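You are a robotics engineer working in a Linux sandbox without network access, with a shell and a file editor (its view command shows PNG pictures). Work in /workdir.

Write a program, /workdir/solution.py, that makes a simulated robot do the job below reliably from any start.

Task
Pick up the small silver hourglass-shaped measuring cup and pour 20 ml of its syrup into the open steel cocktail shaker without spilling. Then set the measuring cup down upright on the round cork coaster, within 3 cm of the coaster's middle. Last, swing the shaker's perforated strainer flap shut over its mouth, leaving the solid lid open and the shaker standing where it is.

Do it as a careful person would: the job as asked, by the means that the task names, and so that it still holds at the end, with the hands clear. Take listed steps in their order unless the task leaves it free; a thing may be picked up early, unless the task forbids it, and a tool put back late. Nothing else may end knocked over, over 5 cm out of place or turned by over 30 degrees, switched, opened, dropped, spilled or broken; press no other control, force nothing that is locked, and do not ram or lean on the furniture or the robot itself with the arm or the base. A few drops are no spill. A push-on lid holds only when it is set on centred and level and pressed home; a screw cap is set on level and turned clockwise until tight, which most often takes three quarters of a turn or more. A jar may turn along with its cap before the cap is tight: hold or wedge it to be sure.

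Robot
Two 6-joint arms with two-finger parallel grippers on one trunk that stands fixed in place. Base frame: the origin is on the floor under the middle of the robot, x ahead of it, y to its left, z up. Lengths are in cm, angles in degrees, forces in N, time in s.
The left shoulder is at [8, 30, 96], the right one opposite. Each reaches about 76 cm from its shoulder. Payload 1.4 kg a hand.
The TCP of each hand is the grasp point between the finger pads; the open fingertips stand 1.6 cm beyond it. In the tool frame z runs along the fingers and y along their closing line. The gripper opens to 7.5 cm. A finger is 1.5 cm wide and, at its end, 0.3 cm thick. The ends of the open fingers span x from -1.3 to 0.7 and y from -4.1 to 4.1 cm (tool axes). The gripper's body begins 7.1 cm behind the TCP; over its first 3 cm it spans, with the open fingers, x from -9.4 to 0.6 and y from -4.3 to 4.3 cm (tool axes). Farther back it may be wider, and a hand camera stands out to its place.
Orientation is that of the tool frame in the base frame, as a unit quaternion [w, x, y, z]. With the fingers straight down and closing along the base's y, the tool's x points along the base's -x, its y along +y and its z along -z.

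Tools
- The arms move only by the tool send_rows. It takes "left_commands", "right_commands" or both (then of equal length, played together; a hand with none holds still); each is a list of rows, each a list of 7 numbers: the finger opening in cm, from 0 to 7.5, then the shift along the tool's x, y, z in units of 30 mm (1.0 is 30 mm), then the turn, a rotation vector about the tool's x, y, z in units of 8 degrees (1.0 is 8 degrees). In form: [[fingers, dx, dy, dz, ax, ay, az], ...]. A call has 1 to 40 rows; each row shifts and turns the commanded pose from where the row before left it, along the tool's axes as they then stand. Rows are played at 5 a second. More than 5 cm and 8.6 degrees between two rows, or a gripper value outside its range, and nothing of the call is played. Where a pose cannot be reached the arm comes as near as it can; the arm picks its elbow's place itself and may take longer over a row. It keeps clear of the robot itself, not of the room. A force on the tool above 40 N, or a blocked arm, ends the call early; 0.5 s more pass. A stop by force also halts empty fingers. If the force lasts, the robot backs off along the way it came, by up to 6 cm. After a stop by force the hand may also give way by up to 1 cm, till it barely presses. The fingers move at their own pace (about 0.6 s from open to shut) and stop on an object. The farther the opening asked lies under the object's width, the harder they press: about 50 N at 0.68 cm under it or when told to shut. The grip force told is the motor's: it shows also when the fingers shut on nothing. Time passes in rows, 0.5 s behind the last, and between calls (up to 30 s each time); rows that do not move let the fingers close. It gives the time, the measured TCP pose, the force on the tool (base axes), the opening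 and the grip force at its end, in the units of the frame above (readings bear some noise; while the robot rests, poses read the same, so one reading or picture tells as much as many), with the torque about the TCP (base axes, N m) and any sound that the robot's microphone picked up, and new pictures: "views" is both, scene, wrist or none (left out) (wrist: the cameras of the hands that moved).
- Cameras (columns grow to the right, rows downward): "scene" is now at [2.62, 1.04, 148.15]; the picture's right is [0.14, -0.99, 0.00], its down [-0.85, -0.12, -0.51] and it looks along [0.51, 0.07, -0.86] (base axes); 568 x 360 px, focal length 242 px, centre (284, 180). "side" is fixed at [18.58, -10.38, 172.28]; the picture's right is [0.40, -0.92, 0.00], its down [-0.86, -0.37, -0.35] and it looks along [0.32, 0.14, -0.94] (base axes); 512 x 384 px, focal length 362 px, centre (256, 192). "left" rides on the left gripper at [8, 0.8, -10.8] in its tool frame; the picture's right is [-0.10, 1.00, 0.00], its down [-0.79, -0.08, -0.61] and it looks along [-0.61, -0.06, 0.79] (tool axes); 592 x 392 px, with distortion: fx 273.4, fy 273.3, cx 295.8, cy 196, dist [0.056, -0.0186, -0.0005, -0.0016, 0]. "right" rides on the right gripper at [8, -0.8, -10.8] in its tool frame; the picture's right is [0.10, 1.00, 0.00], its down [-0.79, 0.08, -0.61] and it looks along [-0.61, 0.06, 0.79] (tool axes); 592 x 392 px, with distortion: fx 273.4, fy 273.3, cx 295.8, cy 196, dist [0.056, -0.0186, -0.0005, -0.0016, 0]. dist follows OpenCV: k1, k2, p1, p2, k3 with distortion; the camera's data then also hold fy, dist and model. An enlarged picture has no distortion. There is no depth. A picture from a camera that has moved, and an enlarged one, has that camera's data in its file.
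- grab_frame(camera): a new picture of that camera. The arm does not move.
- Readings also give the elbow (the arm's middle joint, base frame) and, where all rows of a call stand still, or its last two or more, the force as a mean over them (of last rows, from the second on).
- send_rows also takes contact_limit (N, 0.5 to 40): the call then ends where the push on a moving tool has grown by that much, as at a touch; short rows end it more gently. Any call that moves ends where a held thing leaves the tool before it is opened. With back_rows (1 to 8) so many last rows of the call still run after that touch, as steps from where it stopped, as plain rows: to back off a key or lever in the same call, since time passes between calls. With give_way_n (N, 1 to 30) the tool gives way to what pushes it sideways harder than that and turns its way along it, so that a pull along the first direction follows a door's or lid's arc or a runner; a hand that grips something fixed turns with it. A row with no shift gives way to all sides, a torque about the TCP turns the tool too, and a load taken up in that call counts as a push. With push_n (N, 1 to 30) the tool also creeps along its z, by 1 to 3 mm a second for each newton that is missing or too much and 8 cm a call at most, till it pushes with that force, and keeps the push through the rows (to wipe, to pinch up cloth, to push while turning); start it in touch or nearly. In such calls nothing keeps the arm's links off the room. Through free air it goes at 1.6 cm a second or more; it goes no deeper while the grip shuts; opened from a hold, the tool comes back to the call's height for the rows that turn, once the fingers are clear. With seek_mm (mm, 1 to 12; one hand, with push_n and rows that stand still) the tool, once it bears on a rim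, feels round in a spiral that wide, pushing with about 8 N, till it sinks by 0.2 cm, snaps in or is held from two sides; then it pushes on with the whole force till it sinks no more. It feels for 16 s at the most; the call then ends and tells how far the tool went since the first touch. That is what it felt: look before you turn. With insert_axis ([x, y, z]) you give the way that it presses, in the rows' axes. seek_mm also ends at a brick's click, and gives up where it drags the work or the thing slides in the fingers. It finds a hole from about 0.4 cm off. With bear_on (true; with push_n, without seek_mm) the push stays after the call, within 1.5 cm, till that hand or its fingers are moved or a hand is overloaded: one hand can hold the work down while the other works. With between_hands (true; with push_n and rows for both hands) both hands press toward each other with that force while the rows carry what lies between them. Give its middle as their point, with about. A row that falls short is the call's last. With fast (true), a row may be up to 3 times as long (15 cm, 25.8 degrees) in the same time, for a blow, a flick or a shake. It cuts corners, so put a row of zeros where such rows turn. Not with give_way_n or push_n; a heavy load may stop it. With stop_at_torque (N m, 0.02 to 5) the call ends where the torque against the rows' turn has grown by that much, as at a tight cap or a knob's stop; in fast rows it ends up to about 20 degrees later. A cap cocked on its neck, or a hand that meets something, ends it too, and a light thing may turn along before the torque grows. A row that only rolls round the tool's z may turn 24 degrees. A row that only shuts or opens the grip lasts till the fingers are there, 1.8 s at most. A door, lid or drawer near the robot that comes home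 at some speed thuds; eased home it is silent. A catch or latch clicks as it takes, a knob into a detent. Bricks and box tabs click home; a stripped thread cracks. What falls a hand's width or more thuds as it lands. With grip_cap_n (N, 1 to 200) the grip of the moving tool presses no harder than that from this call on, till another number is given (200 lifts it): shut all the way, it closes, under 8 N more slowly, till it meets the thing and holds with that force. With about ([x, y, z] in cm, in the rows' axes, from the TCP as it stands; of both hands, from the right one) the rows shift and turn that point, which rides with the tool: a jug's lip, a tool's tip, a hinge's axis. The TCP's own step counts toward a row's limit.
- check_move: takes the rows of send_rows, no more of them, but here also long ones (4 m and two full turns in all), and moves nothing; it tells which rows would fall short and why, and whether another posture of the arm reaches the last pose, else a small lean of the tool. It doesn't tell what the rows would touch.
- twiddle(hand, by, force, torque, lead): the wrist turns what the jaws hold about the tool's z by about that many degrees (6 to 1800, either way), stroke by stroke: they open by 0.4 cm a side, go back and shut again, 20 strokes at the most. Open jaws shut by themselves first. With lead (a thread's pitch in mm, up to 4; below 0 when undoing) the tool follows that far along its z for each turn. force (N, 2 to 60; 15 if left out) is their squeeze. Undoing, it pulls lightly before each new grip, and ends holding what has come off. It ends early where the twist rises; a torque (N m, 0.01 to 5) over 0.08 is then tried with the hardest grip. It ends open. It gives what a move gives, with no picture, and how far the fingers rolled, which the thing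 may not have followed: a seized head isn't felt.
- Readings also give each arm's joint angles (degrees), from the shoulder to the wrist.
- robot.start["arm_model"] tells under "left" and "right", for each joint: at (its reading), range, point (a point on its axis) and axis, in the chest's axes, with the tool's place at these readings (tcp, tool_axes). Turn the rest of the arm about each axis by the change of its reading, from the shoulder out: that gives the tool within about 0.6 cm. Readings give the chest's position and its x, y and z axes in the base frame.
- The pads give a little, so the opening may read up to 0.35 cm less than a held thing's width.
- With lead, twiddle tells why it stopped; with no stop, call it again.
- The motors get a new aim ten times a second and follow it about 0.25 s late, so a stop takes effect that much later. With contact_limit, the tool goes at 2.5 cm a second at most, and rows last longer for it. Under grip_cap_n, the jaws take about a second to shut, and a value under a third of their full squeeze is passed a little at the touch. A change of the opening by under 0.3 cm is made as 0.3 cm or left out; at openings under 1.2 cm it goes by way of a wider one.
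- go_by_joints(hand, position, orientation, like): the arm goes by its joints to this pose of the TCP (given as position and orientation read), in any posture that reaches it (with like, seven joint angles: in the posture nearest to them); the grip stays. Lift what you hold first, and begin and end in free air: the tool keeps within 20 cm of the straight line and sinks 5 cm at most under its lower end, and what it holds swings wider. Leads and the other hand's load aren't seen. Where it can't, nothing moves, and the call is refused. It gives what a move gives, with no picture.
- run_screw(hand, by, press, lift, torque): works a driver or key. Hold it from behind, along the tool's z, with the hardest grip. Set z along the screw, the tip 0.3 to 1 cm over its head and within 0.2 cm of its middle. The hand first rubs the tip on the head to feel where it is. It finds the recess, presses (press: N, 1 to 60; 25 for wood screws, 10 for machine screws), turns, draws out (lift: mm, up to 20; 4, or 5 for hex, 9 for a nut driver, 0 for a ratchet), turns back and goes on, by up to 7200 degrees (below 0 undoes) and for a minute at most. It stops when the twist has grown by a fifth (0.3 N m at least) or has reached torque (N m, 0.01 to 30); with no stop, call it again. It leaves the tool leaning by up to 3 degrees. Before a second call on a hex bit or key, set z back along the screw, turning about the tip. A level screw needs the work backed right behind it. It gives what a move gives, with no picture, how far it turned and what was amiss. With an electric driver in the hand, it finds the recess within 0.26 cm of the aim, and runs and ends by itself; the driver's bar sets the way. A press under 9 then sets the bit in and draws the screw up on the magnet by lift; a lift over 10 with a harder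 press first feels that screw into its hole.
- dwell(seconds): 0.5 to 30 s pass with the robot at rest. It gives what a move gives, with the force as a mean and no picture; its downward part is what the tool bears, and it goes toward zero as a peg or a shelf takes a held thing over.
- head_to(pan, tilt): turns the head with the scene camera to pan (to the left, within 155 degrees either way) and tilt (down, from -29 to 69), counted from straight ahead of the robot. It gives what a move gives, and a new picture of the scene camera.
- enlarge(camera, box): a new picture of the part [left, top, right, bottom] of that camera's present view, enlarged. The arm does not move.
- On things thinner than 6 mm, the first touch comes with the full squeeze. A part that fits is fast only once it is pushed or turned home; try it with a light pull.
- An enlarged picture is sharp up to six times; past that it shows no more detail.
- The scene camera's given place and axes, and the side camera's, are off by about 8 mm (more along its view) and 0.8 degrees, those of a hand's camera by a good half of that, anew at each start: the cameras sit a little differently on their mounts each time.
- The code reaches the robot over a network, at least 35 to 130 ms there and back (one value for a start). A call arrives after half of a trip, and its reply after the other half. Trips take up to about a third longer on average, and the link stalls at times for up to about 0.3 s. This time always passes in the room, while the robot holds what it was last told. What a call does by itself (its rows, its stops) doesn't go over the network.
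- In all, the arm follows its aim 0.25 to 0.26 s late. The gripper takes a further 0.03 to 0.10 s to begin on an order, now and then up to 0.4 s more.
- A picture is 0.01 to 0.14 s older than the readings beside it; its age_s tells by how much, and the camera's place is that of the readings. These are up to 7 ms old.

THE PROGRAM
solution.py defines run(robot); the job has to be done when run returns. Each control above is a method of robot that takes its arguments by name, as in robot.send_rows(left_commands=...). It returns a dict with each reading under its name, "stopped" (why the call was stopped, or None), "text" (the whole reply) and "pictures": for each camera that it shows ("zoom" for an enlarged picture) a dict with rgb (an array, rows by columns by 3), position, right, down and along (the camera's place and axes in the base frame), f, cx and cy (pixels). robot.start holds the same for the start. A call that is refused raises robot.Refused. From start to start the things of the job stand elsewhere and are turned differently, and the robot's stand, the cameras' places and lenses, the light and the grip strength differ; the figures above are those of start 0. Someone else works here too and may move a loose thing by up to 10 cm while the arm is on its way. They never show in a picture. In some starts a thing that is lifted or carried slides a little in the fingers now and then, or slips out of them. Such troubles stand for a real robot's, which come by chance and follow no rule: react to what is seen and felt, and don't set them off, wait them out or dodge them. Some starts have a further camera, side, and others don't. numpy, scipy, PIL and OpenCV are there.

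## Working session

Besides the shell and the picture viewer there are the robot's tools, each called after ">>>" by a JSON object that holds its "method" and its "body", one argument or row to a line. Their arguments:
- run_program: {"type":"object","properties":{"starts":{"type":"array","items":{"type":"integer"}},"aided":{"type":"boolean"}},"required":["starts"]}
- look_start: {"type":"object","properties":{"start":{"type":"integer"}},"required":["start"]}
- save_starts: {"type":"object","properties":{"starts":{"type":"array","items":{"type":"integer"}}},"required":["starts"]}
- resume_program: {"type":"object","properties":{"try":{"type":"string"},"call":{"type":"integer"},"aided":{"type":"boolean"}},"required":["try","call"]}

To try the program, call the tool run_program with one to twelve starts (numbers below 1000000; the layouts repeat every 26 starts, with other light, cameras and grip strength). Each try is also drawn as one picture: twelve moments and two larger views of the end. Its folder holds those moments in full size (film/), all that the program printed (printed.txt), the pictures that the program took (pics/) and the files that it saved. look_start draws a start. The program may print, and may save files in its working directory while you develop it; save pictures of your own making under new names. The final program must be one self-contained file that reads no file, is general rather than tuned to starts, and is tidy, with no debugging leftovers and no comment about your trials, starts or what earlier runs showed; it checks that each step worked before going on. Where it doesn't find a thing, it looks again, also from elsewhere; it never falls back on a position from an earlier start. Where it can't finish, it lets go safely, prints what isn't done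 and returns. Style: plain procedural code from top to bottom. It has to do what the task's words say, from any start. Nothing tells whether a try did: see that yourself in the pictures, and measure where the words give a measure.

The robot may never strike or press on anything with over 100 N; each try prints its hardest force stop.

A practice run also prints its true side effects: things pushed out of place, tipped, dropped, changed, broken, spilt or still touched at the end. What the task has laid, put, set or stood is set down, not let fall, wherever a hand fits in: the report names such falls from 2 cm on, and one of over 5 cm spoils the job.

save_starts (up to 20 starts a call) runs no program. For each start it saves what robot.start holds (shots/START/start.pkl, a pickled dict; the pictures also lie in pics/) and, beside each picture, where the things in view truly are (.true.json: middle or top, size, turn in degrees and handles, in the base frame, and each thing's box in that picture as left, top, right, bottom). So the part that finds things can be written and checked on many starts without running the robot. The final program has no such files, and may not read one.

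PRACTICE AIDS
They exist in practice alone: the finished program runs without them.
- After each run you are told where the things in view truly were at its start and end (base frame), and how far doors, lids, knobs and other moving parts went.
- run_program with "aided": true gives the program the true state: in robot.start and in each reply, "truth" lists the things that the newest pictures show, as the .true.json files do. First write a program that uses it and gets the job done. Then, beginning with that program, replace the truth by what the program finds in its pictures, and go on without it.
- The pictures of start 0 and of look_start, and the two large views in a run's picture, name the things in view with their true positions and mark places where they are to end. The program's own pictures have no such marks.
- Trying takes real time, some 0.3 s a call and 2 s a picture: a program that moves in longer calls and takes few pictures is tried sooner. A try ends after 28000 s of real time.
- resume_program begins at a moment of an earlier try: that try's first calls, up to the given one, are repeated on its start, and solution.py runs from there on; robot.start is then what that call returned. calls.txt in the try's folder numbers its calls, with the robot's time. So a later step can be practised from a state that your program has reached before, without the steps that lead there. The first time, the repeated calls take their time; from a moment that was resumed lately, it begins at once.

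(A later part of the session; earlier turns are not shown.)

```bash
cd /workdir; cat parts/50_survey.py parts/60_plan.py
```

```text
# ---------------------------------------------------------------- looking


def standing(scene):
    return [name for name in THINGS if name in scene]


def ball(centre, radius):
    return centre + radius * unit(grid([-1.0, 0, 1], [-1.0, 0, 1], [-1.0, 1]))


def round_about(name, place, more=0.0):
    middle, radius = THINGS[name][1:3]
    return ball(place + middle * UP, radius + more)


def enlarged(robot, camera, view, points):
    """An enlarged picture of the part of a camera's view that holds the points."""
    size, u = size_of(view), project(view, points)
    low, high = np.clip(u.min(0), 0, size), np.clip(u.max(0), 0, size)
    half = size / 2 * np.clip(((high - low) / size).max(), 1 / 6, 1)
    middle = np.clip((low + high) / 2, half, size - half)
    box = [int(round(v)) for v in (*(middle - half), *(middle + half))]
    return dict(robot.enlarge(camera=camera, box=box)["pictures"]["zoom"])


def turn_head(robot, direction):
    tilt = np.clip(angle_between(direction, UP) - 90, -25, 68)
    return dict(robot.head_to(pan=float(azimuth_of(direction)), tilt=float(tilt))["pictures"]["scene"])


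def head_picture(robot, scene, points):
    """An enlarged picture of the head's camera, with its offset from the hands' readings allowed for."""
    pic = enlarged(robot, "scene", scene["view"], points - scene["offset"])
    return moved_camera(pic, (scene["offset"], np.eye(3)))


def hand_picture(robot, arm, points):
    """An enlarged picture of a hand's camera, with its seat allowed for."""
    seated = compose(arm["pose"], arm["seat"])
    pic = enlarged(robot, arm["hand"], moved_camera(arm["view"], seated), points)
    return moved_camera(pic, compose(seated, inverse(arm["read"])))


def masked(pic, pose, parts):
    """A picture with the pixels marked that these parts of a hand and its load cover."""
    mask = np.zeros(pic["rgb"].shape[:2], np.uint8)
    for points in parts:
        pixels = np.clip(project(pic, placed(pose, points)), -9e3, 9e3)
        cv2.fillConvexPoly(mask, cv2.convexHull(np.int32(pixels)), 1)
    return dict(pic, mask=cv2.dilate(mask, np.ones((7, 7), np.uint8)))


def in_the_way(arm):
    """The parts of a hand and its load that show in its camera; the gripper's body comes first."""
    load = [] if arm["cup"] is None else [cup_points(arm["cup"], heights) for heights in (CUP_Z[:2], CUP_Z[2:])]
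    return [body_points()[:42], *np.split(finger_points(arm["width"]), 2), *load]


def cork_patches(pic):
    """Where a coaster would lie, for each patch of cork colour; the largest first."""
    rgb = cv2.GaussianBlur(pic["rgb"].astype(np.float32), (0, 0), 1.2) + 20
    yellow = (np.minimum(rgb[..., 0], rgb[..., 1]) - rgb[..., 2]) / rgb.sum(2)
    _, _, stats, middles = cv2.connectedComponentsWithStats(np.uint8(yellow - np.median(yellow) > 0.052))
    rays = [ray_of(pic, middles[k]) for k in np.argsort(-stats[1:, 4])[:3] + 1 if stats[k, 4] > 60]
    return [pic["position"] + ray * (TOP_HEIGHT + COASTER_HEIGHT - pic["position"][2]) / ray[2] for ray in rays if ray[2] < -0.3]


def fit_top(pic, coaster):
    """The pose of the worktop on which the coaster lies, and the quality of the fit."""
    level, guesses = coaster - COASTER_HEIGHT * UP, []
    places = grid(span(TOP_HALF[0] - 2, 1.5), span(TOP_HALF[1] - 2, 1.5), [0.0])
    for yaw in azimuth_of(coaster) + span(100, 4):
        R = turn(yaw * UP)
        P, T = outline_at(pic, top_outline, (level, R))
        scores = edge_scores(pic, P[::2], T[::2], places @ R.T, 3.5)
        guesses.append((scores.max(), (level + R @ places[scores.argmax()], R)))
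    guesses.sort(key=lambda guess: -guess[0])
    return best_fit(locate(pic, top_outline, pose, 3, 2, [0.01, 0.01, 3]) for _, pose in guesses[:4])


def find_top(robot):
    """Look round for the coaster and the worktop under it, and begin the scene with that."""
    pan, tilt = robot.start["head pan, tilt"]
    for by_pan, by_tilt in (0, 0), (30, 0), (-30, 0), (0, -20), (60, -10), (-60, -10):
        view = turn_head(robot, tool_axes(pan + by_pan, tilt + by_tilt)[:, 2])
        for place in cork_patches(view):
            top, quality = fit_top(view, place)
            if quality > 0.5:
                view = turn_head(robot, top[0] * [0.8, 0.8, 1] - view["position"])
                top, _ = locate(enlarged(robot, "scene", view, over_top(top)), top_outline, top, 2, 3, [0.01, 0.01, 3])
                offset = (TOP_HEIGHT - top[0][2]) * UP
                return {"view": view, "offset": offset, "top": shifted(top, offset), "opening": FLAP_OPEN, "mishaps": []}
    raise Trouble("the worktop with the coaster is nowhere to be seen")


def over_top(top):
    return placed(top, grid([-TOP_HALF[0], TOP_HALF[0]], [-TOP_HALF[1], TOP_HALF[1]], [0, 24]))


def likely_places(pic, scene, name):
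    """Where on the worktop a thing may stand, the likeliest first. A known one has not gone far."""
    outline, top = tin_outline if name == "shaker" else outline_of(scene, name), scene["top"]
    shifts = grid(span(4.6, 0.45), span(4.6, 0.45), [0.0]) @ top[1].T
    tiles = placed(top, grid(np.arange(-22.5, 23, 9), np.arange(-18, 19, 9), [THINGS[name][0]]))
    scores = np.hstack([edge_scores(pic, *outline_at(pic, outline, (tile, np.eye(3))), shifts, 1.5) for tile in tiles])
    places = (tiles[:, None] + shifts).reshape(-1, 3)
    if name in scene:
        scores[np.linalg.norm(places - scene[name][0], axis=1) > 15] = -np.inf
    return places[best_few(scores, places, 3, 2 if name in scene else 4)]


def fit_thing(pic, scene, name, place):
    """The pose of an upright thing near a place on the worktop, and the quality of the fit."""
    outline = outline_of(scene, name)
    if name == "shaker":
        shifts, guesses = grid(span(1.8, 0.2), span(1.8, 0.2), [0.0]), []
        for R in (turn(azimuth * UP) for azimuth in range(0, 360, 12)):
            scores = edge_scores(pic, *outline_at(pic, outline, (place, R)), shifts, 2.0)
            guesses.append((scores.max(), (place + shifts[scores.argmax()], R)))
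        guesses.sort(key=lambda guess: -guess[0])
        pose, quality = best_fit(refine(pic, outline, pose, [0.01, 0.01, 8]) for _, pose in guesses[:3])
    else:
        pose, quality = locate(pic, outline, (place, np.eye(3)), 1.5, 2.5, [0.01] * 3)
    height = place[2]
    if name == "cup" and "coaster" in scene and np.linalg.norm(place - scene["coaster"][0]) < COASTER_RADIUS:
        height += COASTER_HEIGHT
    ray = outline_at(pic, outline, pose)[0].mean(0) - pic["position"]
    return shifted(pose, ray * (height - pose[0][2]) / ray[2]), quality


def survey(take, scene, names):
    """Search the worktop for things, in pictures got by take(points). Those that don't show keep their last place.

    Gives for each thing that shows how far it is from there. A new place takes a clearer fit than the old one.
    """
    def moved(name, pose):
        return np.linalg.norm(pose[0] - scene[name][0]) if name in scene else 0.0

    wide, found = take(over_top(scene["top"])), {}
    for name in names:
        best = None, THINGS[name][3]
        for place in likely_places(wide, scene, name):
            pose, quality = fit_thing(take(round_about(name, place)), scene, name, place)
            LOG("survey", name, pose[0], quality)
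            if name != "glass" or "cup" not in scene or np.linalg.norm(pose[0] - scene["cup"][0]) > 4:
                best = best_fit([best, (pose, quality - 0.07 * (moved(name, pose) > MOVED))])
            if best[1] > THINGS[name][3] + 0.08:
                break
        if best[0] is not None:
            found[name], scene[name] = moved(name, best[0]), best[0]
    return found


def look_over(robot, scene, names, arm=None):
    """Survey the worktop with the head's camera, blind to the edges of a hand that is over it."""
    def take(points):
        pic = head_picture(robot, scene, points)
        return pic if arm is None else dict(pic, gradient=gradient(masked(pic, arm["pose"], in_the_way(arm))))

    return survey(take, scene, names)


def calibrate(robot, arm, scene):
    """Find the errors of an arm's joint readings, from how the scene lies in its camera.

    They are taken to be such that, at the start pose, they turn the tool without shifting it.
    """
    hand, tool = arm["hand"], arm["pose"]
    pic = masked(hand_picture(robot, arm, over_top(scene["top"])), tool, in_the_way(arm))
    P, T = joined([outline_at(pic, outline_of(scene, name), scene[name]) for name in ("top", *standing(scene))])
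    picks = np.unique(project(pic, P) // 6 @ [1, 1e5], return_index=True)[1]
    picks = picks[(P[picks] - pic["position"]) @ pic["along"] > 5]
    P, T = P[picks], T[picks]
    errors = np.linalg.inv(joint_motions(hand, read_pose(robot.start, hand)))[:, 3:]
    motions = joint_motions(hand, tool) @ errors
    errors, motions = errors @ np.linalg.inv(motions[3:]), motions[:3] @ np.linalg.inv(motions[3:])
    twists = grid(*[span(13, 1.5)] * 3)
    R = Rotation.from_rotvec(-twists, degrees=True).as_matrix()
    p = tool[0] - np.einsum("hij,hj->hi", R, tool[0] + twists @ motions.T)
    scores = agreement(pic, P, T, p[:, None] + P @ R.transpose(0, 2, 1), 3.5)
    pose, quality = best_fit(refine(pic, lambda eye: (P, T), (p[k], R[k]), [3] * 3, (12, 9, 6, 4, 3, 2, 2))
                             for k in best_few(scores, twists, 3.5, 8))
    twist = turn_between(pose[1], np.eye(3))
    LOG("calibrate", hand, joint_motions(hand, read_pose(robot.start, hand))[3:] @ errors @ twist, placed(inverse(pose), tool[0]) - tool[0] - motions @ twist, quality, pic, lambda eye: (P, T), pose)
    if quality > 0.3:
        aim = reading_for(arm, arm["aim"])
        arm["joint_errors"] = arm["joint_errors"] + errors @ twist
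        arm["aim"], arm["pose"] = true_pose(arm, aim), true_pose(arm, arm["read"])


def shift_scene(scene, by):
    scene.update({key: shifted(scene[key], by) for key in ("top", *standing(scene))}, offset=scene["offset"] + by)


def sight(robot, arm, scene, name, reach):
    """Fit a thing in the hand's camera and bring the scene into line with it. False if it doesn't show there.

    The cup's sides count for little here: from close by, the reflections along them look like more sides.
    """
    pic = masked(hand_picture(robot, arm, round_about(name, scene[name][0], reach - 1.5)), arm["pose"], in_the_way(arm))
    LOG("prior", scene[name], reach, scene["opening"], arm["pose"])
    outline = partial(cup_outline, side_step=0.7) if name == "cup" else outline_of(scene, name)
    leans = grid(*[span(reach, 4)] * 2) @ [pic["right"], pic["along"]]
    slack = [4, 4, 3 if name == "shaker" else 0.01]
    pose, quality = locate(pic, outline, scene[name], reach, reach, slack, leans, 6 + len(leans))
    by = pose[0] - scene[name][0]
    LOG("sight", name, by, quality, pic, outline, pose)
    if quality < THINGS[name][4] + 0.1 * np.linalg.norm(by) / reach or np.linalg.norm(by) > 1.3 * reach:
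        return False
    shift_scene(scene, by)
    scene[name] = pose
    return True


def should_show(arm, scene, name):
    view = masked(moved_camera(arm["view"], compose(arm["pose"], arm["seat"])), arm["pose"], in_the_way(arm))
    return in_view(view, outline_at(view, outline_of(scene, name), scene[name])[0]).mean() > 0.3


def fit_held_cup(pic, tool, way, last):
    """The cup's pose in the fingers, and the quality of the fit. It lies midway between them, but may have slid and swung."""
    def outline(eye):
        P, T = cup_outline(eye)
        free = (np.abs(P[:, 1]) < way[2] / 2) | (P[:, 2] < CUP_Z[1])
        return P[free], T[free]

    def rating(fit):
        pose, quality = fit
        moved = np.linalg.norm(placed(pose, pivot) - placed(last, pivot)) + angle_between(pose[1][:, 2], last[1][:, 2]) / 10
        return quality * len(outline_at(pic, outline, pose)[0]) ** 0.5 * (1 - 0.15 * np.tanh(moved))

    wanted, last = compose(tool, inverse(wanted_grip(way))), compose(tool, last)
    pivot, across = 2 * UP, tool[1][:, 1]
    upward = unit(np.cross(placed(wanted, CUP_Z[1] * UP) - pic["position"], across))
    shifts = grid(span(0.45, 0.06), span(0.4, 0.2), span(0.15, 0.075)) @ [upward, np.cross(across, upward), across]
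    guesses = [last]
    for swing in np.arange(-6, 27, 1.5):
        R = turn(swing * across) @ wanted[1]
        pose = placed(wanted, pivot) - R @ pivot, R
        guesses.append(shifted(pose, shifts[edge_scores(pic, *outline_at(pic, outline, pose), shifts, 1.5).argmax()]))
    fit = max((refine(pic, outline, pose, [1.5] * 3, (3, 2, 2, 2)) for pose in guesses), key=rating)
    if fit[1] < (0.58 if way == RIM else 0.42):
        fit = best_fit([fit, locate(pic, outline, last, 3.0, 2.0, [5] * 3, span(18, 6)[:, None] * across)])
    return fit


def check_grip(robot, arm):
    """Make sure that the cup is between the fingers, and find how it sits there."""
    if arm["width"] < LOST_WIDTH:
        raise Trouble("the cup has slipped out")
    middle = placed(arm["pose"], placed(arm["cup"], 4.4 * UP))
    pic = masked(hand_picture(robot, arm, ball(middle, 6.0)), arm["pose"], in_the_way(arm)[:1])
    LOG("prior", compose(arm["pose"], arm["cup"]), arm["pose"], arm["width"])
    fit, quality = fit_held_cup(pic, arm["pose"], arm["way"], arm["cup"])
    LOG("grip", compose(inverse(arm["pose"]), fit), quality, pic, cup_outline, fit)
    stirred, arm["held_width"] = abs(arm["width"] - arm["held_width"]) > 0.08, arm["width"]
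    if quality > 0.42:
        arm["cup"] = compose(inverse(arm["pose"]), fit)
    elif stirred:
        raise Trouble("the cup has shifted in the fingers and doesn't show")


# ---------------------------------------------------------------- planning


def wanted_grip(way):
    """The tool's pose in the cup's frame."""
    return np.array(way[0]), tool_axes(0, way[1])


def grip_of(cup):
    """The tool's pose in the cup's frame, from the cup's pose in the tool frame."""
    grip = inverse(cup)
    return compose((np.zeros(3), turn(-azimuth_of(grip[1][:, 2]) * UP)), grip)


def beside(foot, grip, yaw, back=0.0, up=0.0):
    """The tool's pose at a standing cup, drawn back and raised."""
    return compose(foot, compose((np.zeros(3), turn(yaw * UP)), shifted(grip, [-back, 0, up])))


def stand_ratings(hand, scene, place, grip):
    """The merit of taking or leaving the cup at a place, for each of the YAWS."""
    poses = [beside((place, np.eye(3)), grip, yaw, *offset) for yaw in YAWS for offset in ((0, 0), *STAND_OFF, (0, 7))]
    rating = merit(hand, poses, scene, hand_points(7.5), (1.2, 5.0), ("cup", "top")).reshape(len(YAWS), -1).min(1)
    return 0.9 * rating + 0.1 * np.convolve(np.maximum(rating, -1), np.ones(5) / 5, "same")


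def plan_stand(hand, scene, place, grip):
    """The merit and the yaw of the best way to take or leave the cup at a place."""
    rating = stand_ratings(hand, scene, place, grip)
    return rating.max(), YAWS[rating.argmax()]


def top_spots(scene):
    """Rows and columns of places on the worktop, and which of them are free for the cup and in the head's view."""
    rows, columns = span(TOP_HALF[0] - 5, 3.5), span(TOP_HALF[1] - 5, 3.5)
    spots = placed(scene["top"], grid(rows, columns, [0.0])).reshape(len(rows), len(columns), 3)
    off_coaster = np.linalg.norm(spots - scene["coaster"][0], axis=-1) > COASTER_RADIUS + 4
    to_head = unit(scene["view"]["position"] - spots)
    sightlines = np.array([spots + height * UP + distance * to_head for height, distance in grid([2, 8], np.arange(0, 30, 2))])
    shown = outside_things(sightlines, scene, ("top", "cup")).min(0) > 1.8
    return spots, off_coaster & shown & (outside_things(spots + 3 * UP, scene, ("top", "cup")) > 5)


def nearest(spots, place):
    return np.unravel_index(np.linalg.norm(spots - place, axis=-1).argmin(), spots.shape[:-1])


def carry_costs(hand, scene, place):
    """The cost of carrying the cup by its rim to or from a place, for each of the top's spots, the LIFTS and the YAWS."""
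    spots, grip = top_spots(scene)[0], wanted_grip(RIM)
    turned = [beside(ORIGIN, grip, yaw, 0, lift) for lift in LIFTS for yaw in YAWS]
    poses = [shifted(pose, spot) for spot in spots.reshape(-1, 3) for pose in turned]
    rating = merit(hand, poses, scene, hand_points(RIM[2], inverse(grip)), (1.5, 6.0), ("cup", "top"))
    toll = cost_of(rating).reshape(*spots.shape[:2], len(LIFTS), len(YAWS)) + 0.4 * np.arange(len(LIFTS))[:, None] ** 0.5
    total = np.full(toll.shape, np.inf)
    total[nearest(spots, place)][0] = 3 * cost_of(stand_ratings(hand, scene, place, grip))
    for _ in range(30):
        total = np.minimum(total, toll + grey_erosion(total, structure=-CARRY_EFFORT.reshape(3, 3, 3, 3), mode="nearest"))
    return total


def plan_carry(hand, scene, start, goal):
    """The cost and the stops, as (place, lift, yaw), of the best way to carry the cup by its rim, low over the top."""
    spots, total = top_spots(scene)[0], carry_costs(hand, scene, goal)
    costs = total[nearest(spots, start)][0] + 3 * cost_of(stand_ratings(hand, scene, start, wanted_grip(RIM)))
    states = [(*nearest(spots, start), 0, costs.argmin())]
    while True:
        nearby = np.clip(states[-1] + CARRY_STEPS, 0, np.array(total.shape) - 1)
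        onward = total[tuple(nearby.T)] + CARRY_EFFORT
        if onward.min() >= total[states[-1]]:
            break
        states.append(tuple(nearby[onward.argmin()]))
    stops = [(spots[state[:2]], LIFTS[state[2]], YAWS[state[3]]) for state in states]
    return costs.min(), [(start, *stops[0][1:]), *stops[1:-1], (goal, *stops[-1][1:])]


def edge_spots(hand, scene, grip, place):
    """Costs and spots, the best first, for a hand to take or leave the cup by its waist, on its way from or to a place."""
    spots, free = top_spots(scene)
    carrying, options = {other: carry_costs(other, scene, place)[:, :, 0] for other in SIDE}, []
    for index in map(tuple, np.argwhere(free)):
        rating = plan_stand(hand, scene, spots[index], grip)[0]
        if rating > -0.1:
            onward = [carrying[other][index] + 3 * cost_of(stand_ratings(other, scene, spots[index], wanted_grip(RIM))) for other in SIDE]
            options.append((6 * cost_of(rating) + np.min(onward), spots[index]))
    return sorted(options, key=lambda option: option[0])


def best_spot(options):
    if not options:
        raise Trouble("there is no room for the cup near the worktop's edge")
    LOG("edge", *options[0])
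    return options[0][1]


def pouring(shaker, grip, yaw, side, tilt, height):
    """The tool's pose with the cup tipped toward one side of the hand, its lip at a height over the shaker's mouth."""
    way = yaw + side
    R = turn(tilt * heading(way + 90)) @ turn(yaw * UP)
    lip = height * UP - 0.7 * heading(way) - np.interp(tilt, POUR_TILTS[:2], [2.0, 0.0]) * heading(yaw)
    foot = lip - R @ (CUP_R[-1] * heading(side) + CUP_HEIGHT * UP)
    return compose((shaker[0], leaning_to(shaker[1][:, 2])), compose((foot, R), grip))


def plan_pour(hand, scene, grip):
    """The merit of the best way to pour, low and to the side, as (yaw, side, heights at POUR_TILTS)."""
    facing = azimuth_of(scene["shaker"][0] - shoulder_of(hand))
    options = grid(facing + span(60, 10), [-120, -105, -90, -75, -60, -45, 45, 60, 75, 90, 105, 120])
    heights = np.arange(4.0, 16.1, 1.0)
    poses = [pouring(scene["shaker"], grip, *option, tilt, 0) for tilt in POUR_TILTS for option in options]
    poses = [shifted(pose, height * UP) for height in heights for pose in poses]
    rating = merit(hand, poses, scene, hand_points(WAIST[2], inverse(grip)), (1.0, 3.0), ("cup",))
    rating = rating.reshape(len(heights), len(POUR_TILTS), len(options))
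    rating[:, 1:] = np.minimum(rating[:, 1:], np.pad(rating, ((0, 1), (0, 0), (0, 0)), "edge")[1:, :-1])
    cost = cost_of(rating) + 0.012 * heights[:, None, None] * np.sign(POUR_TILTS - 1)[:, None]
    for t in range(len(POUR_TILTS) - 2, -1, -1):
        cost[:, t] += minimum_filter(cost[:, t + 1], (3, 1), mode="nearest")
    h, k = np.unravel_index((cost[:, 0] + 0.006 * np.abs(np.abs(options[:, 1]) - 90)).argmin(), cost[:, 0].shape)
    steps = [h]
    for t in range(1, len(POUR_TILTS)):
        steps.append(min(np.clip(steps[-1] + np.array([0, -1, 1]), 0, len(heights) - 1), key=lambda h: cost[h, t, k]))
    return min(rating[h, t, k] for t, h in enumerate(steps)), (*options[k], heights[steps])


def plan_view(arm, scene, target, pitches, near):
    """A pose close to another, or pitched down from it, from which the hand's camera sees the target points well."""
    view = masked(moved_camera(arm["view"], arm["seat"]), ORIGIN, in_the_way(arm))
    rays = ray_of(view, grid([0.22, 0.5, 0.78], [0.17, 0.3, 0.45]) * size_of(view))
    spots = np.vstack([view["position"] + distance * rays for distance in (17, 21, 26, 32)])
    across = heading(azimuth_of(near[1][:, 2]) + 90)
    axes = [turn(yaw * UP) @ turn(pitch * across) @ near[1] for yaw in span(60, 15) for pitch in pitches]
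    poses = [(target.mean(0) - R @ spot, R) for R in axes for spot in spots]
    seen = np.array([placed(inverse(pose), target) for pose in poses])
    shown = in_view(view, seen, 25).mean(1)
    away = [np.linalg.norm(p - near[0]) + np.linalg.norm(turn_between(R, near[1])) / 4 for p, R in poses]
    rating = merit(arm["hand"], poses, scene, hand_points(arm["width"], arm["cup"]), (2.0, 6.0))
    k = (np.minimum(rating, 0.5 + 0.3 * rating) + 2 * np.minimum(rating, 0) + 1.5 * shown - 0.012 * np.array(away)).argmax()
    if rating[k] < 0:
        raise Trouble("the hand finds no place to look from")
    return poses[k]


def plan_clearing(hand, scene, pose):
    """A pose in free air, from which the shut fingers come straight to a pose near the shaker."""
    back = -pose[1][:, 2]
    ways = unit(grid([0, 0.5, 1], [0, 1], [-1, 0, 1])[3:] @ np.array([UP, back, unit(np.cross(UP, back))]))
    poses = [shifted(pose, way * distance) for way in ways for distance in (1.5, 3, 4.5, 6)]
    cost = cost_of(merit(hand, poses, scene, hand_points(0), (0.3, 3.5)))
    return poses[4 * cost.reshape(-1, 4).sum(1).argmin() + 3]


def plan_route(arm, scene, goal):
    """The merit and the waypoints of a clear way from where the hand is to a goal."""
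    start, hand = arm["pose"], arm["hand"]

    def aside(pose, height, back):
        return shifted(pose, max(height - pose[0][2], 0) * UP - back * heading(azimuth_of(pose[0] - shoulder_of(hand))))

    routes = [[goal]]
    for height, first, second in grid([0, 88, 94, 100, 106], [0, 7, 14], [0, 7, 14]):
        routes.append([aside(start, height, first), aside(goal, height, second), goal])
    halfway = start[1] @ turn(turn_between(start[1], goal[1]) / 2)
    for hub in grid([34, 42], SIDE[hand] * np.array([2, 14, 26]), [96, 103, 110]):
        routes.append([aside(start, start[0][2] + 4, 0), (hub, halfway), aside(goal, goal[0][2] + 4, 0), goal])
    paths = [sum((between(a, b, 2.0, 9.0) for a, b in zip([start] + route, route)), []) for route in routes]
    rating = merit(hand, [start] + sum(paths, []), scene, hand_points(arm["width"], arm["cup"]), (1.2, 5.5))
    parts = np.split(rating[1:] - min(rating[0], rating[-1], 0), np.cumsum([len(path) for path in paths])[:-1])
    k = np.argmax([3 * part.min() - 0.1 * (1 - part).sum() - 0.02 * len(part) for part in parts])
    return parts[k].min(), routes[k]


def pushing(shaker, R, spots, opening):
    """For shut fingers with axes R: the TCP places at which they touch the strainer from outside, at spots on it."""
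    hinge, up, normal, axis = flap_frame(0, opening)
    origin, F = compose(shaker, (hinge, np.stack([up, axis, normal], 1)))
    tip = np.array([0.2, 0, 1.5])
    fingers = (finger_points(0, 0.4)[np.abs(finger_points(0, 0.4)[:, 2]) < 3.4] - tip) @ R.transpose(0, 2, 1) @ F
    u, s, w = np.moveaxis(fingers[:, None] + spots[:, None], -1, 0)
    on_tab = (np.abs(u - 8.2) < 1.3) & (np.abs(s) < 0.9)
    lift = np.where(on_tab, 0.25 - w, np.where(np.hypot(u - HINGE_RADIUS, s) < 3.2, -w, -9)).max(-1)
    return (origin + (spots + lift[..., None] * UP) @ F.T - (R @ tip)[:, None]).reshape(-1, 3), F[:, 2]


def push_costs(hand, scene, R, opening):
    """For each of the axes at each of the PUSH_SPOTS: the places and costs of touching the strainer, and of standing off it."""
    axes, now = np.repeat(R, len(PUSH_SPOTS), 0), dict(scene, opening=opening)
    touching, normal = pushing(scene["shaker"], R, PUSH_SPOTS * [1, 1, 0], opening)
    hooking = axes[:, :, 2] @ normal
    slant = np.minimum((0.9 - hooking) / 0.7, (opening / 40 - 0.1 - hooking) / 0.5)
    places = touching, touching + 1.7 * unit(normal - np.maximum(hooking, 0)[:, None] * axes[:, :, 2])
    usable, costs = slant > -0.1, []
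    for p in places:
        poses, rating = list(zip(p[usable], axes[usable])), np.full(len(p), -3.0)
        if poses:
            rating[usable] = np.minimum(merit(hand, poses, now, body_points(), (0.3, 2.8)),
                                        merit(hand, poses, now, finger_points(0), (0.3, 2.8), ("strainer", "tin")))
        usable = rating > -0.3
        costs.append(cost_of(np.minimum(rating, slant)) + np.tile(PUSH_SPOTS[:, 2], len(R)))
    return places, costs


def plan_push(hand, scene):
    """The cost and the poses of the best stroke toward shutting the strainer; the first and last stand off it.

    The hand may turn a little from stop to stop. The stroke ends early where starting afresh is easier than going on.
    """
    facing = azimuth_of(scene["shaker"][0] - shoulder_of(hand))
    ranges = facing + span(60, 10), [7, 11, 16, 22, 29, 37, 46, 56, 67], span(75, 25)
    R = np.array([tool_axes(*angles) for angles in grid(*ranges)])
    shape = (*map(len, ranges), len(PUSH_SPOTS))
    stops = [push_costs(hand, scene, R, angle) for angle in np.linspace(scene["opening"], 0, int(scene["opening"] / 11) + 2)]
    touch, off = np.moveaxis(np.reshape([costs for _, costs in stops], (len(stops), 2, *shape)), 1, 0)
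    changes = grid([-1, 0, 1], [-1, 0, 1], [-1, 0, 1], [0])
    effort = 0.05 * np.abs(changes).sum(1)
    going_on, ending = [np.full(shape, np.inf)], [touch[-1] + off[-1]]
    for k in range(len(stops) - 2, -1, -1):
        rest = np.minimum(going_on[0], ending[0])
        going_on.insert(0, touch[k] + grey_erosion(rest, structure=-effort.reshape(3, 3, 3, 1), mode="nearest"))
        ending.insert(0, touch[k] + off[k] + 1.0 + (off[k] + going_on[0]).min())
    total = off[0] + going_on[0]
    states = [np.unravel_index(total.argmin(), shape)]
    for k in range(1, len(stops)):
        nearby = np.clip(states[-1] + changes, 0, np.array(shape) - 1)
        states.append(tuple(nearby[(np.minimum(going_on[k], ending[k])[tuple(nearby.T)] + effort).argmin()]))
        if ending[k][states[-1]] < going_on[k][states[-1]]:
            break
    picks = [np.ravel_multi_index(state, shape) for state in states]
    visits = [(0, 1)] + [(k, 0) for k in range(len(picks))] + [(len(picks) - 1, 1)]
    poses = [(stops[k][0][standing_off][picks[k]], R[picks[k] // len(PUSH_SPOTS)]) for k, standing_off in visits]
    global DBG; DBG=(np.array([-np.log(1e-9+stops[k][1][o][picks[k]]-PUSH_SPOTS[states[k][3],2])/5 for k,o in visits]),[''.join('%x'%x for x in s) for s in states])
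    return total.min(), poses, scene["opening"] * (1 - (len(picks) - 1) / (len(stops) - 1))
```

```bash
cd /workdir; cat parts/70_job.py
```

```text
# ---------------------------------------------------------------- the steps of the job


def travel(robot, arm, scene, goal):
    rating, route = plan_route(arm, scene, goal)
    LOG("route", rating, len(route), goal)
    if rating < -0.1:
        raise Trouble(f"the {arm['hand']} hand has no clear way")
    arm["lead"], arm["way_back"] = ORIGIN, []
    move(robot, arm, route, step=3.0 if arm["cup"] is None else 2.0)
    if arm["adrift"]:
        regain_aim(robot, arm)


def park(robot, arm, scene):
    goal = parked(arm["hand"])
    if np.linalg.norm(arm["pose"][0] - goal[0]) > 3:
        travel(robot, arm, scene, goal)


def find_things(robot, arms, scene):
    """Find the things with the head's camera and, where that fails, from the parked hands. The glass may be lacking."""
    found = look_over(robot, scene, THINGS)
    missing = {name for name in THINGS if name not in (scene if name == "glass" else found)}
    for take in [partial(head_picture, robot, scene)] + [partial(hand_picture, robot, arm) for arm in arms.values()]:
        if missing:
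            afresh = {key: value for key, value in scene.items() if key not in missing}
            missing -= set(survey(take, afresh, [name for name in THINGS if name in missing]))
            scene.update(afresh)
    if missing - {"glass"}:
        raise Trouble(f"can't find the {' or the '.join(missing)}")


def undisturbed(robot, arm, scene, names):
    """Check that nobody has moved the things. Gives the names of those that the head's camera sees."""
    found = look_over(robot, dict(scene), names, arm)
    for name, distance in found.items():
        if distance > MOVED:
            raise Trouble(f"the {name} has been moved")
    return found


def confirm(robot, arm, scene, name):
    """On arriving before a thing: see that all stands as planned, and take its exact place from the hand."""
    undisturbed(robot, arm, scene, standing(scene))
    if not any(sight(robot, arm, scene, name, reach) for reach in (4.0, 7.0)):
        raise Trouble(f"the hand's camera doesn't find the {name}")


def watch_shaker(robot, arm, scene):
    """Close to the shaker: see that it is still there, with whichever camera has it in view."""
    seen_from_above = undisturbed(robot, arm, scene, ["shaker"])
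    if not (sight(robot, arm, scene, "shaker", 2.0) or seen_from_above) and should_show(arm, scene, "shaker"):
        raise Trouble("the shaker has gone from before the hand")


def pick_up(robot, arm, scene, way, yaw):
    def at_cup(*offset):
        return beside(scene["cup"], wanted_grip(way), yaw, *offset)

    set_fingers(robot, arm, 7.5)
    travel(robot, arm, scene, at_cup(*STAND_OFF[-1]))
    confirm(robot, arm, scene, "cup")
    for k in 1, 0:
        arm["way_back"] = [at_cup(*offset) for offset in STAND_OFF[k:]]
        go_to(robot, arm, at_cup(*STAND_OFF[k]), within=0.35, angle=1.5)
        if not sight(robot, arm, scene, "cup", 1.5):
            raise Trouble("the cup has gone from before the fingers")
    go_to(robot, arm, at_cup(), 0.8, within=0.2, angle=1.2)
    set_fingers(robot, arm, 0.0, 8, grip_cap_n=GRIP_FORCE)
    if abs(arm["width"] - way[2]) > 0.5:
        set_fingers(robot, arm, 7.5)
        raise Trouble("the fingers haven't closed on the cup as they should")
    lifted, cup = at_cup(0, LIFTS[0]), scene.pop("cup")
    arm.update(cup=compose(inverse(arm["pose"]), cup), way=way, held_width=arm["width"], lean=cup[1][:, 2] @ turn(yaw * UP),
               most_lean=7, way_back=[])
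    go_to(robot, arm, lifted, 0.8, within=0.4, angle=1.5)
    check_grip(robot, arm)


def upright(arm, place, yaw):
    """The pose of a cup that stands at a place, in the terms of this hand's readings."""
    return place, leaning_to(turn(yaw * UP) @ arm["lean"])


def standing_grip(arm):
    """The grip on the cup. If it has swung in the fingers, it may lean a little to keep the hand's camera up."""
    grip = grip_of(arm["cup"])
    short = np.clip(arm["way"][1] - 3 - (angle_between(grip[1][:, 2], UP) - 90), 0, arm["most_lean"])
    return compose((np.zeros(3), turn(short * LEFT)), grip)


def holding_over(arm, place, yaw, lift):
    return beside(upright(arm, place, yaw), standing_grip(arm), yaw, 0, lift)


def set_down(robot, arm, scene, place, yaw):
    """Lower the cup, which is held over a place, till it stands; let go and draw back."""
    go_to(robot, arm, holding_over(arm, place, yaw, LIFTS[0] - 0.4), within=0.4)
    press_down(robot, arm, holding_over(arm, place, yaw, 0)[0][2])
    scene["cup"], grip = upright(arm, compose(arm["pose"], arm["cup"])[0], yaw), standing_grip(arm)
    arm.update(cup=None, way_back=[beside(scene["cup"], grip, yaw, *offset) for offset in STAND_OFF])
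    set_fingers(robot, arm, 7.5)
    back_out(robot, arm)
    park(robot, arm, scene)


def back_out(robot, arm):
    way_back, arm["way_back"] = arm["way_back"], []
    if way_back:
        move(robot, arm, way_back, 1.2, 4.0)


def stand_at(robot, arm, scene, place):
    """Bring the cup to a place by any clear way, and leave it there."""
    rating, yaw = plan_stand(arm["hand"], scene, place, standing_grip(arm))
    if rating < -0.1:
        raise Trouble("the place for the cup is out of reach")
    travel(robot, arm, scene, holding_over(arm, place, yaw, 7))
    check_grip(robot, arm)
    if stand_ratings(arm["hand"], scene, place, standing_grip(arm))[YAWS == yaw] < min(rating, 0) - 0.1:
        raise Trouble("the cup has swung in the fingers")
    undisturbed(robot, arm, scene, standing(scene))
    set_down(robot, arm, scene, place, yaw)


def shift_cup(robot, arms, scene, goal):
    """Move the standing cup to another place. Held by its rim, it goes low over the top, so that it can't fall far."""
    plans = {hand: plan_carry(hand, scene, scene["cup"][0], goal) for hand in SIDE}
    hand = min(plans, key=lambda hand: plans[hand][0])
    (cost, stops), arm, offset = plans[hand], arms[hand], scene["offset"]
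    LOG("carry", hand, cost, len(stops), max(stop[1] for stop in stops), stops[0][2], stops[-1][2])
    if cost > 40:
        raise Trouble("there is no clear way for the cup")
    pick_up(robot, arm, scene, RIM, stops[0][2])
    for k, (place, lift, yaw) in enumerate(stops[1:], 2):
        place = place + scene["offset"] - offset
        go_to(robot, arm, holding_over(arm, place, yaw, lift), 1.0, within=0.6, angle=2.0)
        check_grip(robot, arm)
        if grip_of(arm["cup"])[0][2] > RIM[0][2] + 1.5 and k < len(stops):
            raise Trouble("the cup slides in the fingers")
        if k % 3 == (len(stops) - 2) % 3:
            undisturbed(robot, arm, scene, standing(scene))
    set_down(robot, arm, scene, place, yaw)
    find_things(robot, arms, scene)


def cup_content(robot, scene, most):
    """The syrup in the standing cup, in ml and no more than given, as the head's camera sees it; None if it doesn't show."""
    volumes, cup = [], scene["cup"]
    for _ in range(3):
        pic = head_picture(robot, scene, round_about("cup", cup[0]))
        cup, quality = locate(pic, cup_outline, cup, 0.5, 0.5, [0.5, 0.5, 0.01])
        level, strength = syrup_level(pic, cup, np.interp(most, VOLUMES, LEVELS))
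        LOG("level", level, strength, quality, pic, cup_outline, cup)
        if quality > 0.4 and strength > 0.2:
            volumes.append(np.interp(level, LEVELS, VOLUMES))
    return np.median(volumes) if volumes else None


def tipped(arm, scene, plan, tilt):
    yaw, side, heights = plan
    return pouring(scene["shaker"], grip_of(arm["cup"]), yaw, side, tilt, np.interp(tilt, POUR_TILTS, heights))


def pour(robot, arm, scene, tilt):
    """Tip the cup over the shaker's mouth up to a tilt against the shaker's axis, as the first and fullest views give it."""
    plan = plan_pour(arm["hand"], scene, grip_of(arm["cup"]))[1]
    target = placed(scene["shaker"], shaker_outline(np.array([0, 0, 50.0]))[0][::6])
    travel(robot, arm, scene, plan_view(arm, scene, target, [0], tipped(arm, scene, plan, 0)))
    check_grip(robot, arm)
    confirm(robot, arm, scene, "shaker")
    rating, plan = plan_pour(arm["hand"], scene, grip_of(arm["cup"]))
    LOG("pour", rating, np.hstack(plan))
    if rating < -0.15:
        raise Trouble("the shaker is out of reach")
    travel(robot, arm, scene, tipped(arm, scene, plan, 0))
    check_grip(robot, arm)
    if grip_of(arm["cup"])[0][0] < WAIST[0][0] - 0.7:
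        raise Trouble("the cup slides toward the fingertips")
    now, uprights = 0, [scene["shaker"][1][:, 2]]
    for stop, angle in (POUR_TILTS[1], 4.0), (40, 1.5), (tilt - 8, 1.5), (tilt - 1.5, 1.2):
        arm["way_back"] = [tipped(arm, scene, plan, t) for t in np.linspace(now, 0, 6)]
        move(robot, arm, [tipped(arm, scene, plan, t) for t in np.linspace(now, stop, 5)[1:]], 0.8, angle)
        now = stop
        check_grip(robot, arm)
        watch_shaker(robot, arm, scene)
        uprights.append(scene["shaker"][1][:, 2])
        scene["shaker"] = stood_along(scene["shaker"], np.mean(uprights[:3], 0))
        go_to(robot, arm, tipped(arm, scene, plan, now), within=0.5, angle=1.5)
        LOG("tilt", now, angle_between(compose(arm["pose"], arm["cup"])[1][:, 2], scene["shaker"][1][:, 2]))
    go_to(robot, arm, tipped(arm, scene, plan, tilt), within=0.6, angle=0.7)
    play(robot, arm, [arm["aim"]] * 20)
    check_grip(robot, arm)
    LOG("tilt", tilt, angle_between(compose(arm["pose"], arm["cup"])[1][:, 2], scene["shaker"][1][:, 2]))
    arm["way_back"] = [tipped(arm, scene, plan, t) for t in np.linspace(tilt, 0, 8)[1:]]


def read_opening(robot, scene):
    """Measure the strainer's angle with the head's camera."""
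    pic = head_picture(robot, scene, ball(scene["shaker"][0] + 2 * UP, 10))
    shaker, _ = locate(pic, outline_of(scene, "shaker"), scene["shaker"], 1.0, 1.0, [1, 1, 2])
    angle, score = strainer_angle(pic, shaker)
    LOG("opening", angle, score, pic, lambda eye: shaker_outline(eye, angle), shaker)
    scene["opening"] = angle


def push_strainer(robot, arms, scene):
    """One stroke of the shut fingers that swings the strainer toward the mouth."""
    plans = {hand: plan_push(hand, scene) for hand in SIDE}
    hand = min(plans, key=lambda hand: plans[hand][0])
    arm = arms[hand]
    set_fingers(robot, arm, 0.0, 6)
    target = placed(scene["shaker"], shaker_outline(np.array([0, 0, 50.0]), scene["opening"])[0][::6])
    travel(robot, arm, scene, plan_view(arm, scene, target, [0, 10, 20], plans[hand][1][0]))
    confirm(robot, arm, scene, "shaker")
    cost, poses, end = plan_push(hand, scene)
    LOG("push", hand, cost, end, *DBG)
    if cost > 25:
        raise Trouble("the strainer is out of reach")
    poses = [plan_clearing(hand, scene, poses[0]), *poses, plan_clearing(hand, dict(scene, opening=end), poses[-1])]
    stroke = [compose(inverse(scene["shaker"]), pose) for pose in poses]
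    travel(robot, arm, scene, poses[0])
    trim(robot, arm, poses[0], 0.4)
    watch_shaker(robot, arm, scene)
    poses = [compose(scene["shaker"], pose) for pose in stroke]
    for k, opening in enumerate([scene["opening"], *np.linspace(scene["opening"], end, len(poses) - 4)], 1):
        arm["way_back"] = poses[:k][::-1]
        go_to(robot, arm, poses[k], 0.8, within=0.35, angle=2.0)
        scene["opening"] = opening
    if end == 0:
        press_down(robot, arm, poses[-3][0][2], 1.2)
    arm["way_back"] = []
    move(robot, arm, poses[-2:], step=0.8)
    park(robot, arm, scene)


def stand_at_edge(robot, arm, scene):
    """Leave the cup, which is held by its waist, near the worktop's edge; it leans no more than it must for that."""
    for most_lean in 7, 11, 15:
        arm["most_lean"] = most_lean
        options = edge_spots(arm["hand"], scene, standing_grip(arm), scene["coaster"][0])
        if options and options[0][0] < 6:
            break
    stand_at(robot, arm, scene, best_spot(options))


def stand_nearby(robot, arm, scene):
    """Leave the cup, which is held by its rim, at a near place from which it can be taken again."""
    def cost(place):
        way = between(arm["pose"], holding_over(arm, place, yaw, LIFTS[0]), 2.0, 9.0)
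        way += [beside((place, np.eye(3)), wanted_grip(RIM), yaw, *offset) for offset in ((0, 0), *STAND_OFF)]
        rating = merit(arm["hand"], way, scene, hand_points(7.5, arm["cup"]), (1.2, 5.0), ("cup", "top"))
        return cost_of(rating).sum() + 0.1 * len(way)

    spots, free = top_spots(scene)
    yaw = azimuth_of(arm["pose"][1][:, 2])
    place = min([*spots[free], scene["coaster"][0]], key=cost)
    go_to(robot, arm, holding_over(arm, compose(arm["pose"], arm["cup"])[0] * [1, 1, 0] + place * UP, yaw, LIFTS[0]), 0.8, within=0.6)
    set_down(robot, arm, scene, place, yaw)


def take_by_waist(robot, arms, scene):
    """Pick the cup up with a hand that can pour from it, after moving it near the worktop's edge if need be."""
    grip = wanted_grip(WAIST)
    hand = max(SIDE, key=lambda hand: min(plan_pour(hand, scene, grip)[0], 0.45) + 0.01 * SIDE[hand])
    if plan_stand(hand, scene, scene["cup"][0], grip)[0] < 0.2:
        shift_cup(robot, arms, scene, best_spot(edge_spots(hand, scene, grip, scene["cup"][0])))
    rating, yaw = plan_stand(hand, scene, scene["cup"][0], grip)
    LOG("waist", hand, rating, yaw)
    if rating < -0.1:
        raise Trouble("the cup's waist is out of reach")
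    pick_up(robot, arms[hand], scene, WAIST, yaw)
    return arms[hand]


def pour_dose(robot, arms, scene, job):
    """Pour till the cup has lost the dose. Each further pour tips it farther, by what is still missing."""
    for _ in range(4):
        content = cup_content(robot, scene, job["keep"] + 7 if "aim" in job else VOLUMES[-1])
        LOG("content", content, job)
        if content is None and "aim" not in job:
            shift_cup(robot, arms, scene, best_spot(edge_spots("left", scene, wanted_grip(WAIST), scene["cup"][0])))
            continue
        if content is None or content < job.setdefault("keep", content - DOSE) + 1.5:
            return
        aim = job["aim"] - 0.8 * (content - job["keep"]) if "aim" in job else job["keep"]
        arm = take_by_waist(robot, arms, scene)
        pour(robot, arm, scene, np.interp(aim, KEPT, KEPT_TILTS))
        job["aim"] = aim
        back_out(robot, arm)
        stand_at_edge(robot, arm, scene)
        find_things(robot, arms, scene)
    raise Trouble("the dose isn't reached")


def off_centre(scene):
    return np.linalg.norm((scene["cup"][0] - scene["coaster"][0])[:2])


def leave_cup(robot, arms, scene, job):
    for _ in range(3):
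        if off_centre(scene) > 2.0:
            shift_cup(robot, arms, scene, scene["coaster"][0])
    if off_centre(scene) > 2.0:
        raise Trouble("the cup stands off the coaster's middle")


def shut_strainer(robot, arms, scene, job):
    read_opening(robot, scene)
    for _ in range(3):
        if scene["opening"] > 3:
            push_strainer(robot, arms, scene)
            read_opening(robot, scene)
    if scene["opening"] > 3:
        raise Trouble("the strainer still stands open")


def recover(robot, arms, scene):
    """After a trouble: back out of any tight place, stand the cup on the worktop, clear the view and forget the hands' sightings."""
    for hand, arm in arms.items():
        scene["mishaps"].append((hand, arm["pose"]))
        if arm["cup"] is not None and arm["width"] < LOST_WIDTH:
            arm.update(cup=None, way_back=arm["way_back"] or [shifted(arm["pose"], 6 * UP)])
        back_out(robot, arm)
        if arm["cup"] is not None:
            look_over(robot, scene, standing(scene), arm)
            (stand_at_edge if arm["way"] == WAIST else stand_nearby)(robot, arm, scene)
        park(robot, arm, scene)
    shift_scene(scene, np.r_[-scene["offset"][:2], TOP_HEIGHT - scene["top"][0][2]])


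def get_bearings(robot, arms):
    """Clear the view, find the worktop and the things on it, and set the arms' readings right by them."""
    for hand, arm in arms.items():
        move(robot, arm, [parked(hand)], step=3.0)
    scene = find_top(robot)
    look_over(robot, scene, THINGS)
    for arm in arms.values():
        calibrate(robot, arm, scene)
    return scene


def run(robot):
    arms = {hand: new_arm(robot, hand) for hand in SIDE}
    steps = [(pour_dose, "pouring 20 ml"), (leave_cup, "setting the cup on the coaster"), (shut_strainer, "shutting the strainer")]
    scene, job = None, {}
    for attempts_left in range(10, -1, -1):
        try:
            if scene is None:
                scene = get_bearings(robot, arms)
            else:
                recover(robot, arms, scene)
            if attempts_left < 2:
                break
            find_things(robot, arms, scene)
            while steps:
                steps[0][0](robot, arms, scene, job)
                steps.pop(0)
            print("Done.")
            return
        except (Trouble, robot.Refused) as trouble:
            print(f"Trouble: {trouble}")
            LOG("TROUBLE", trouble)
    print("Not done:", ", ".join(text for _, text in steps))
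```

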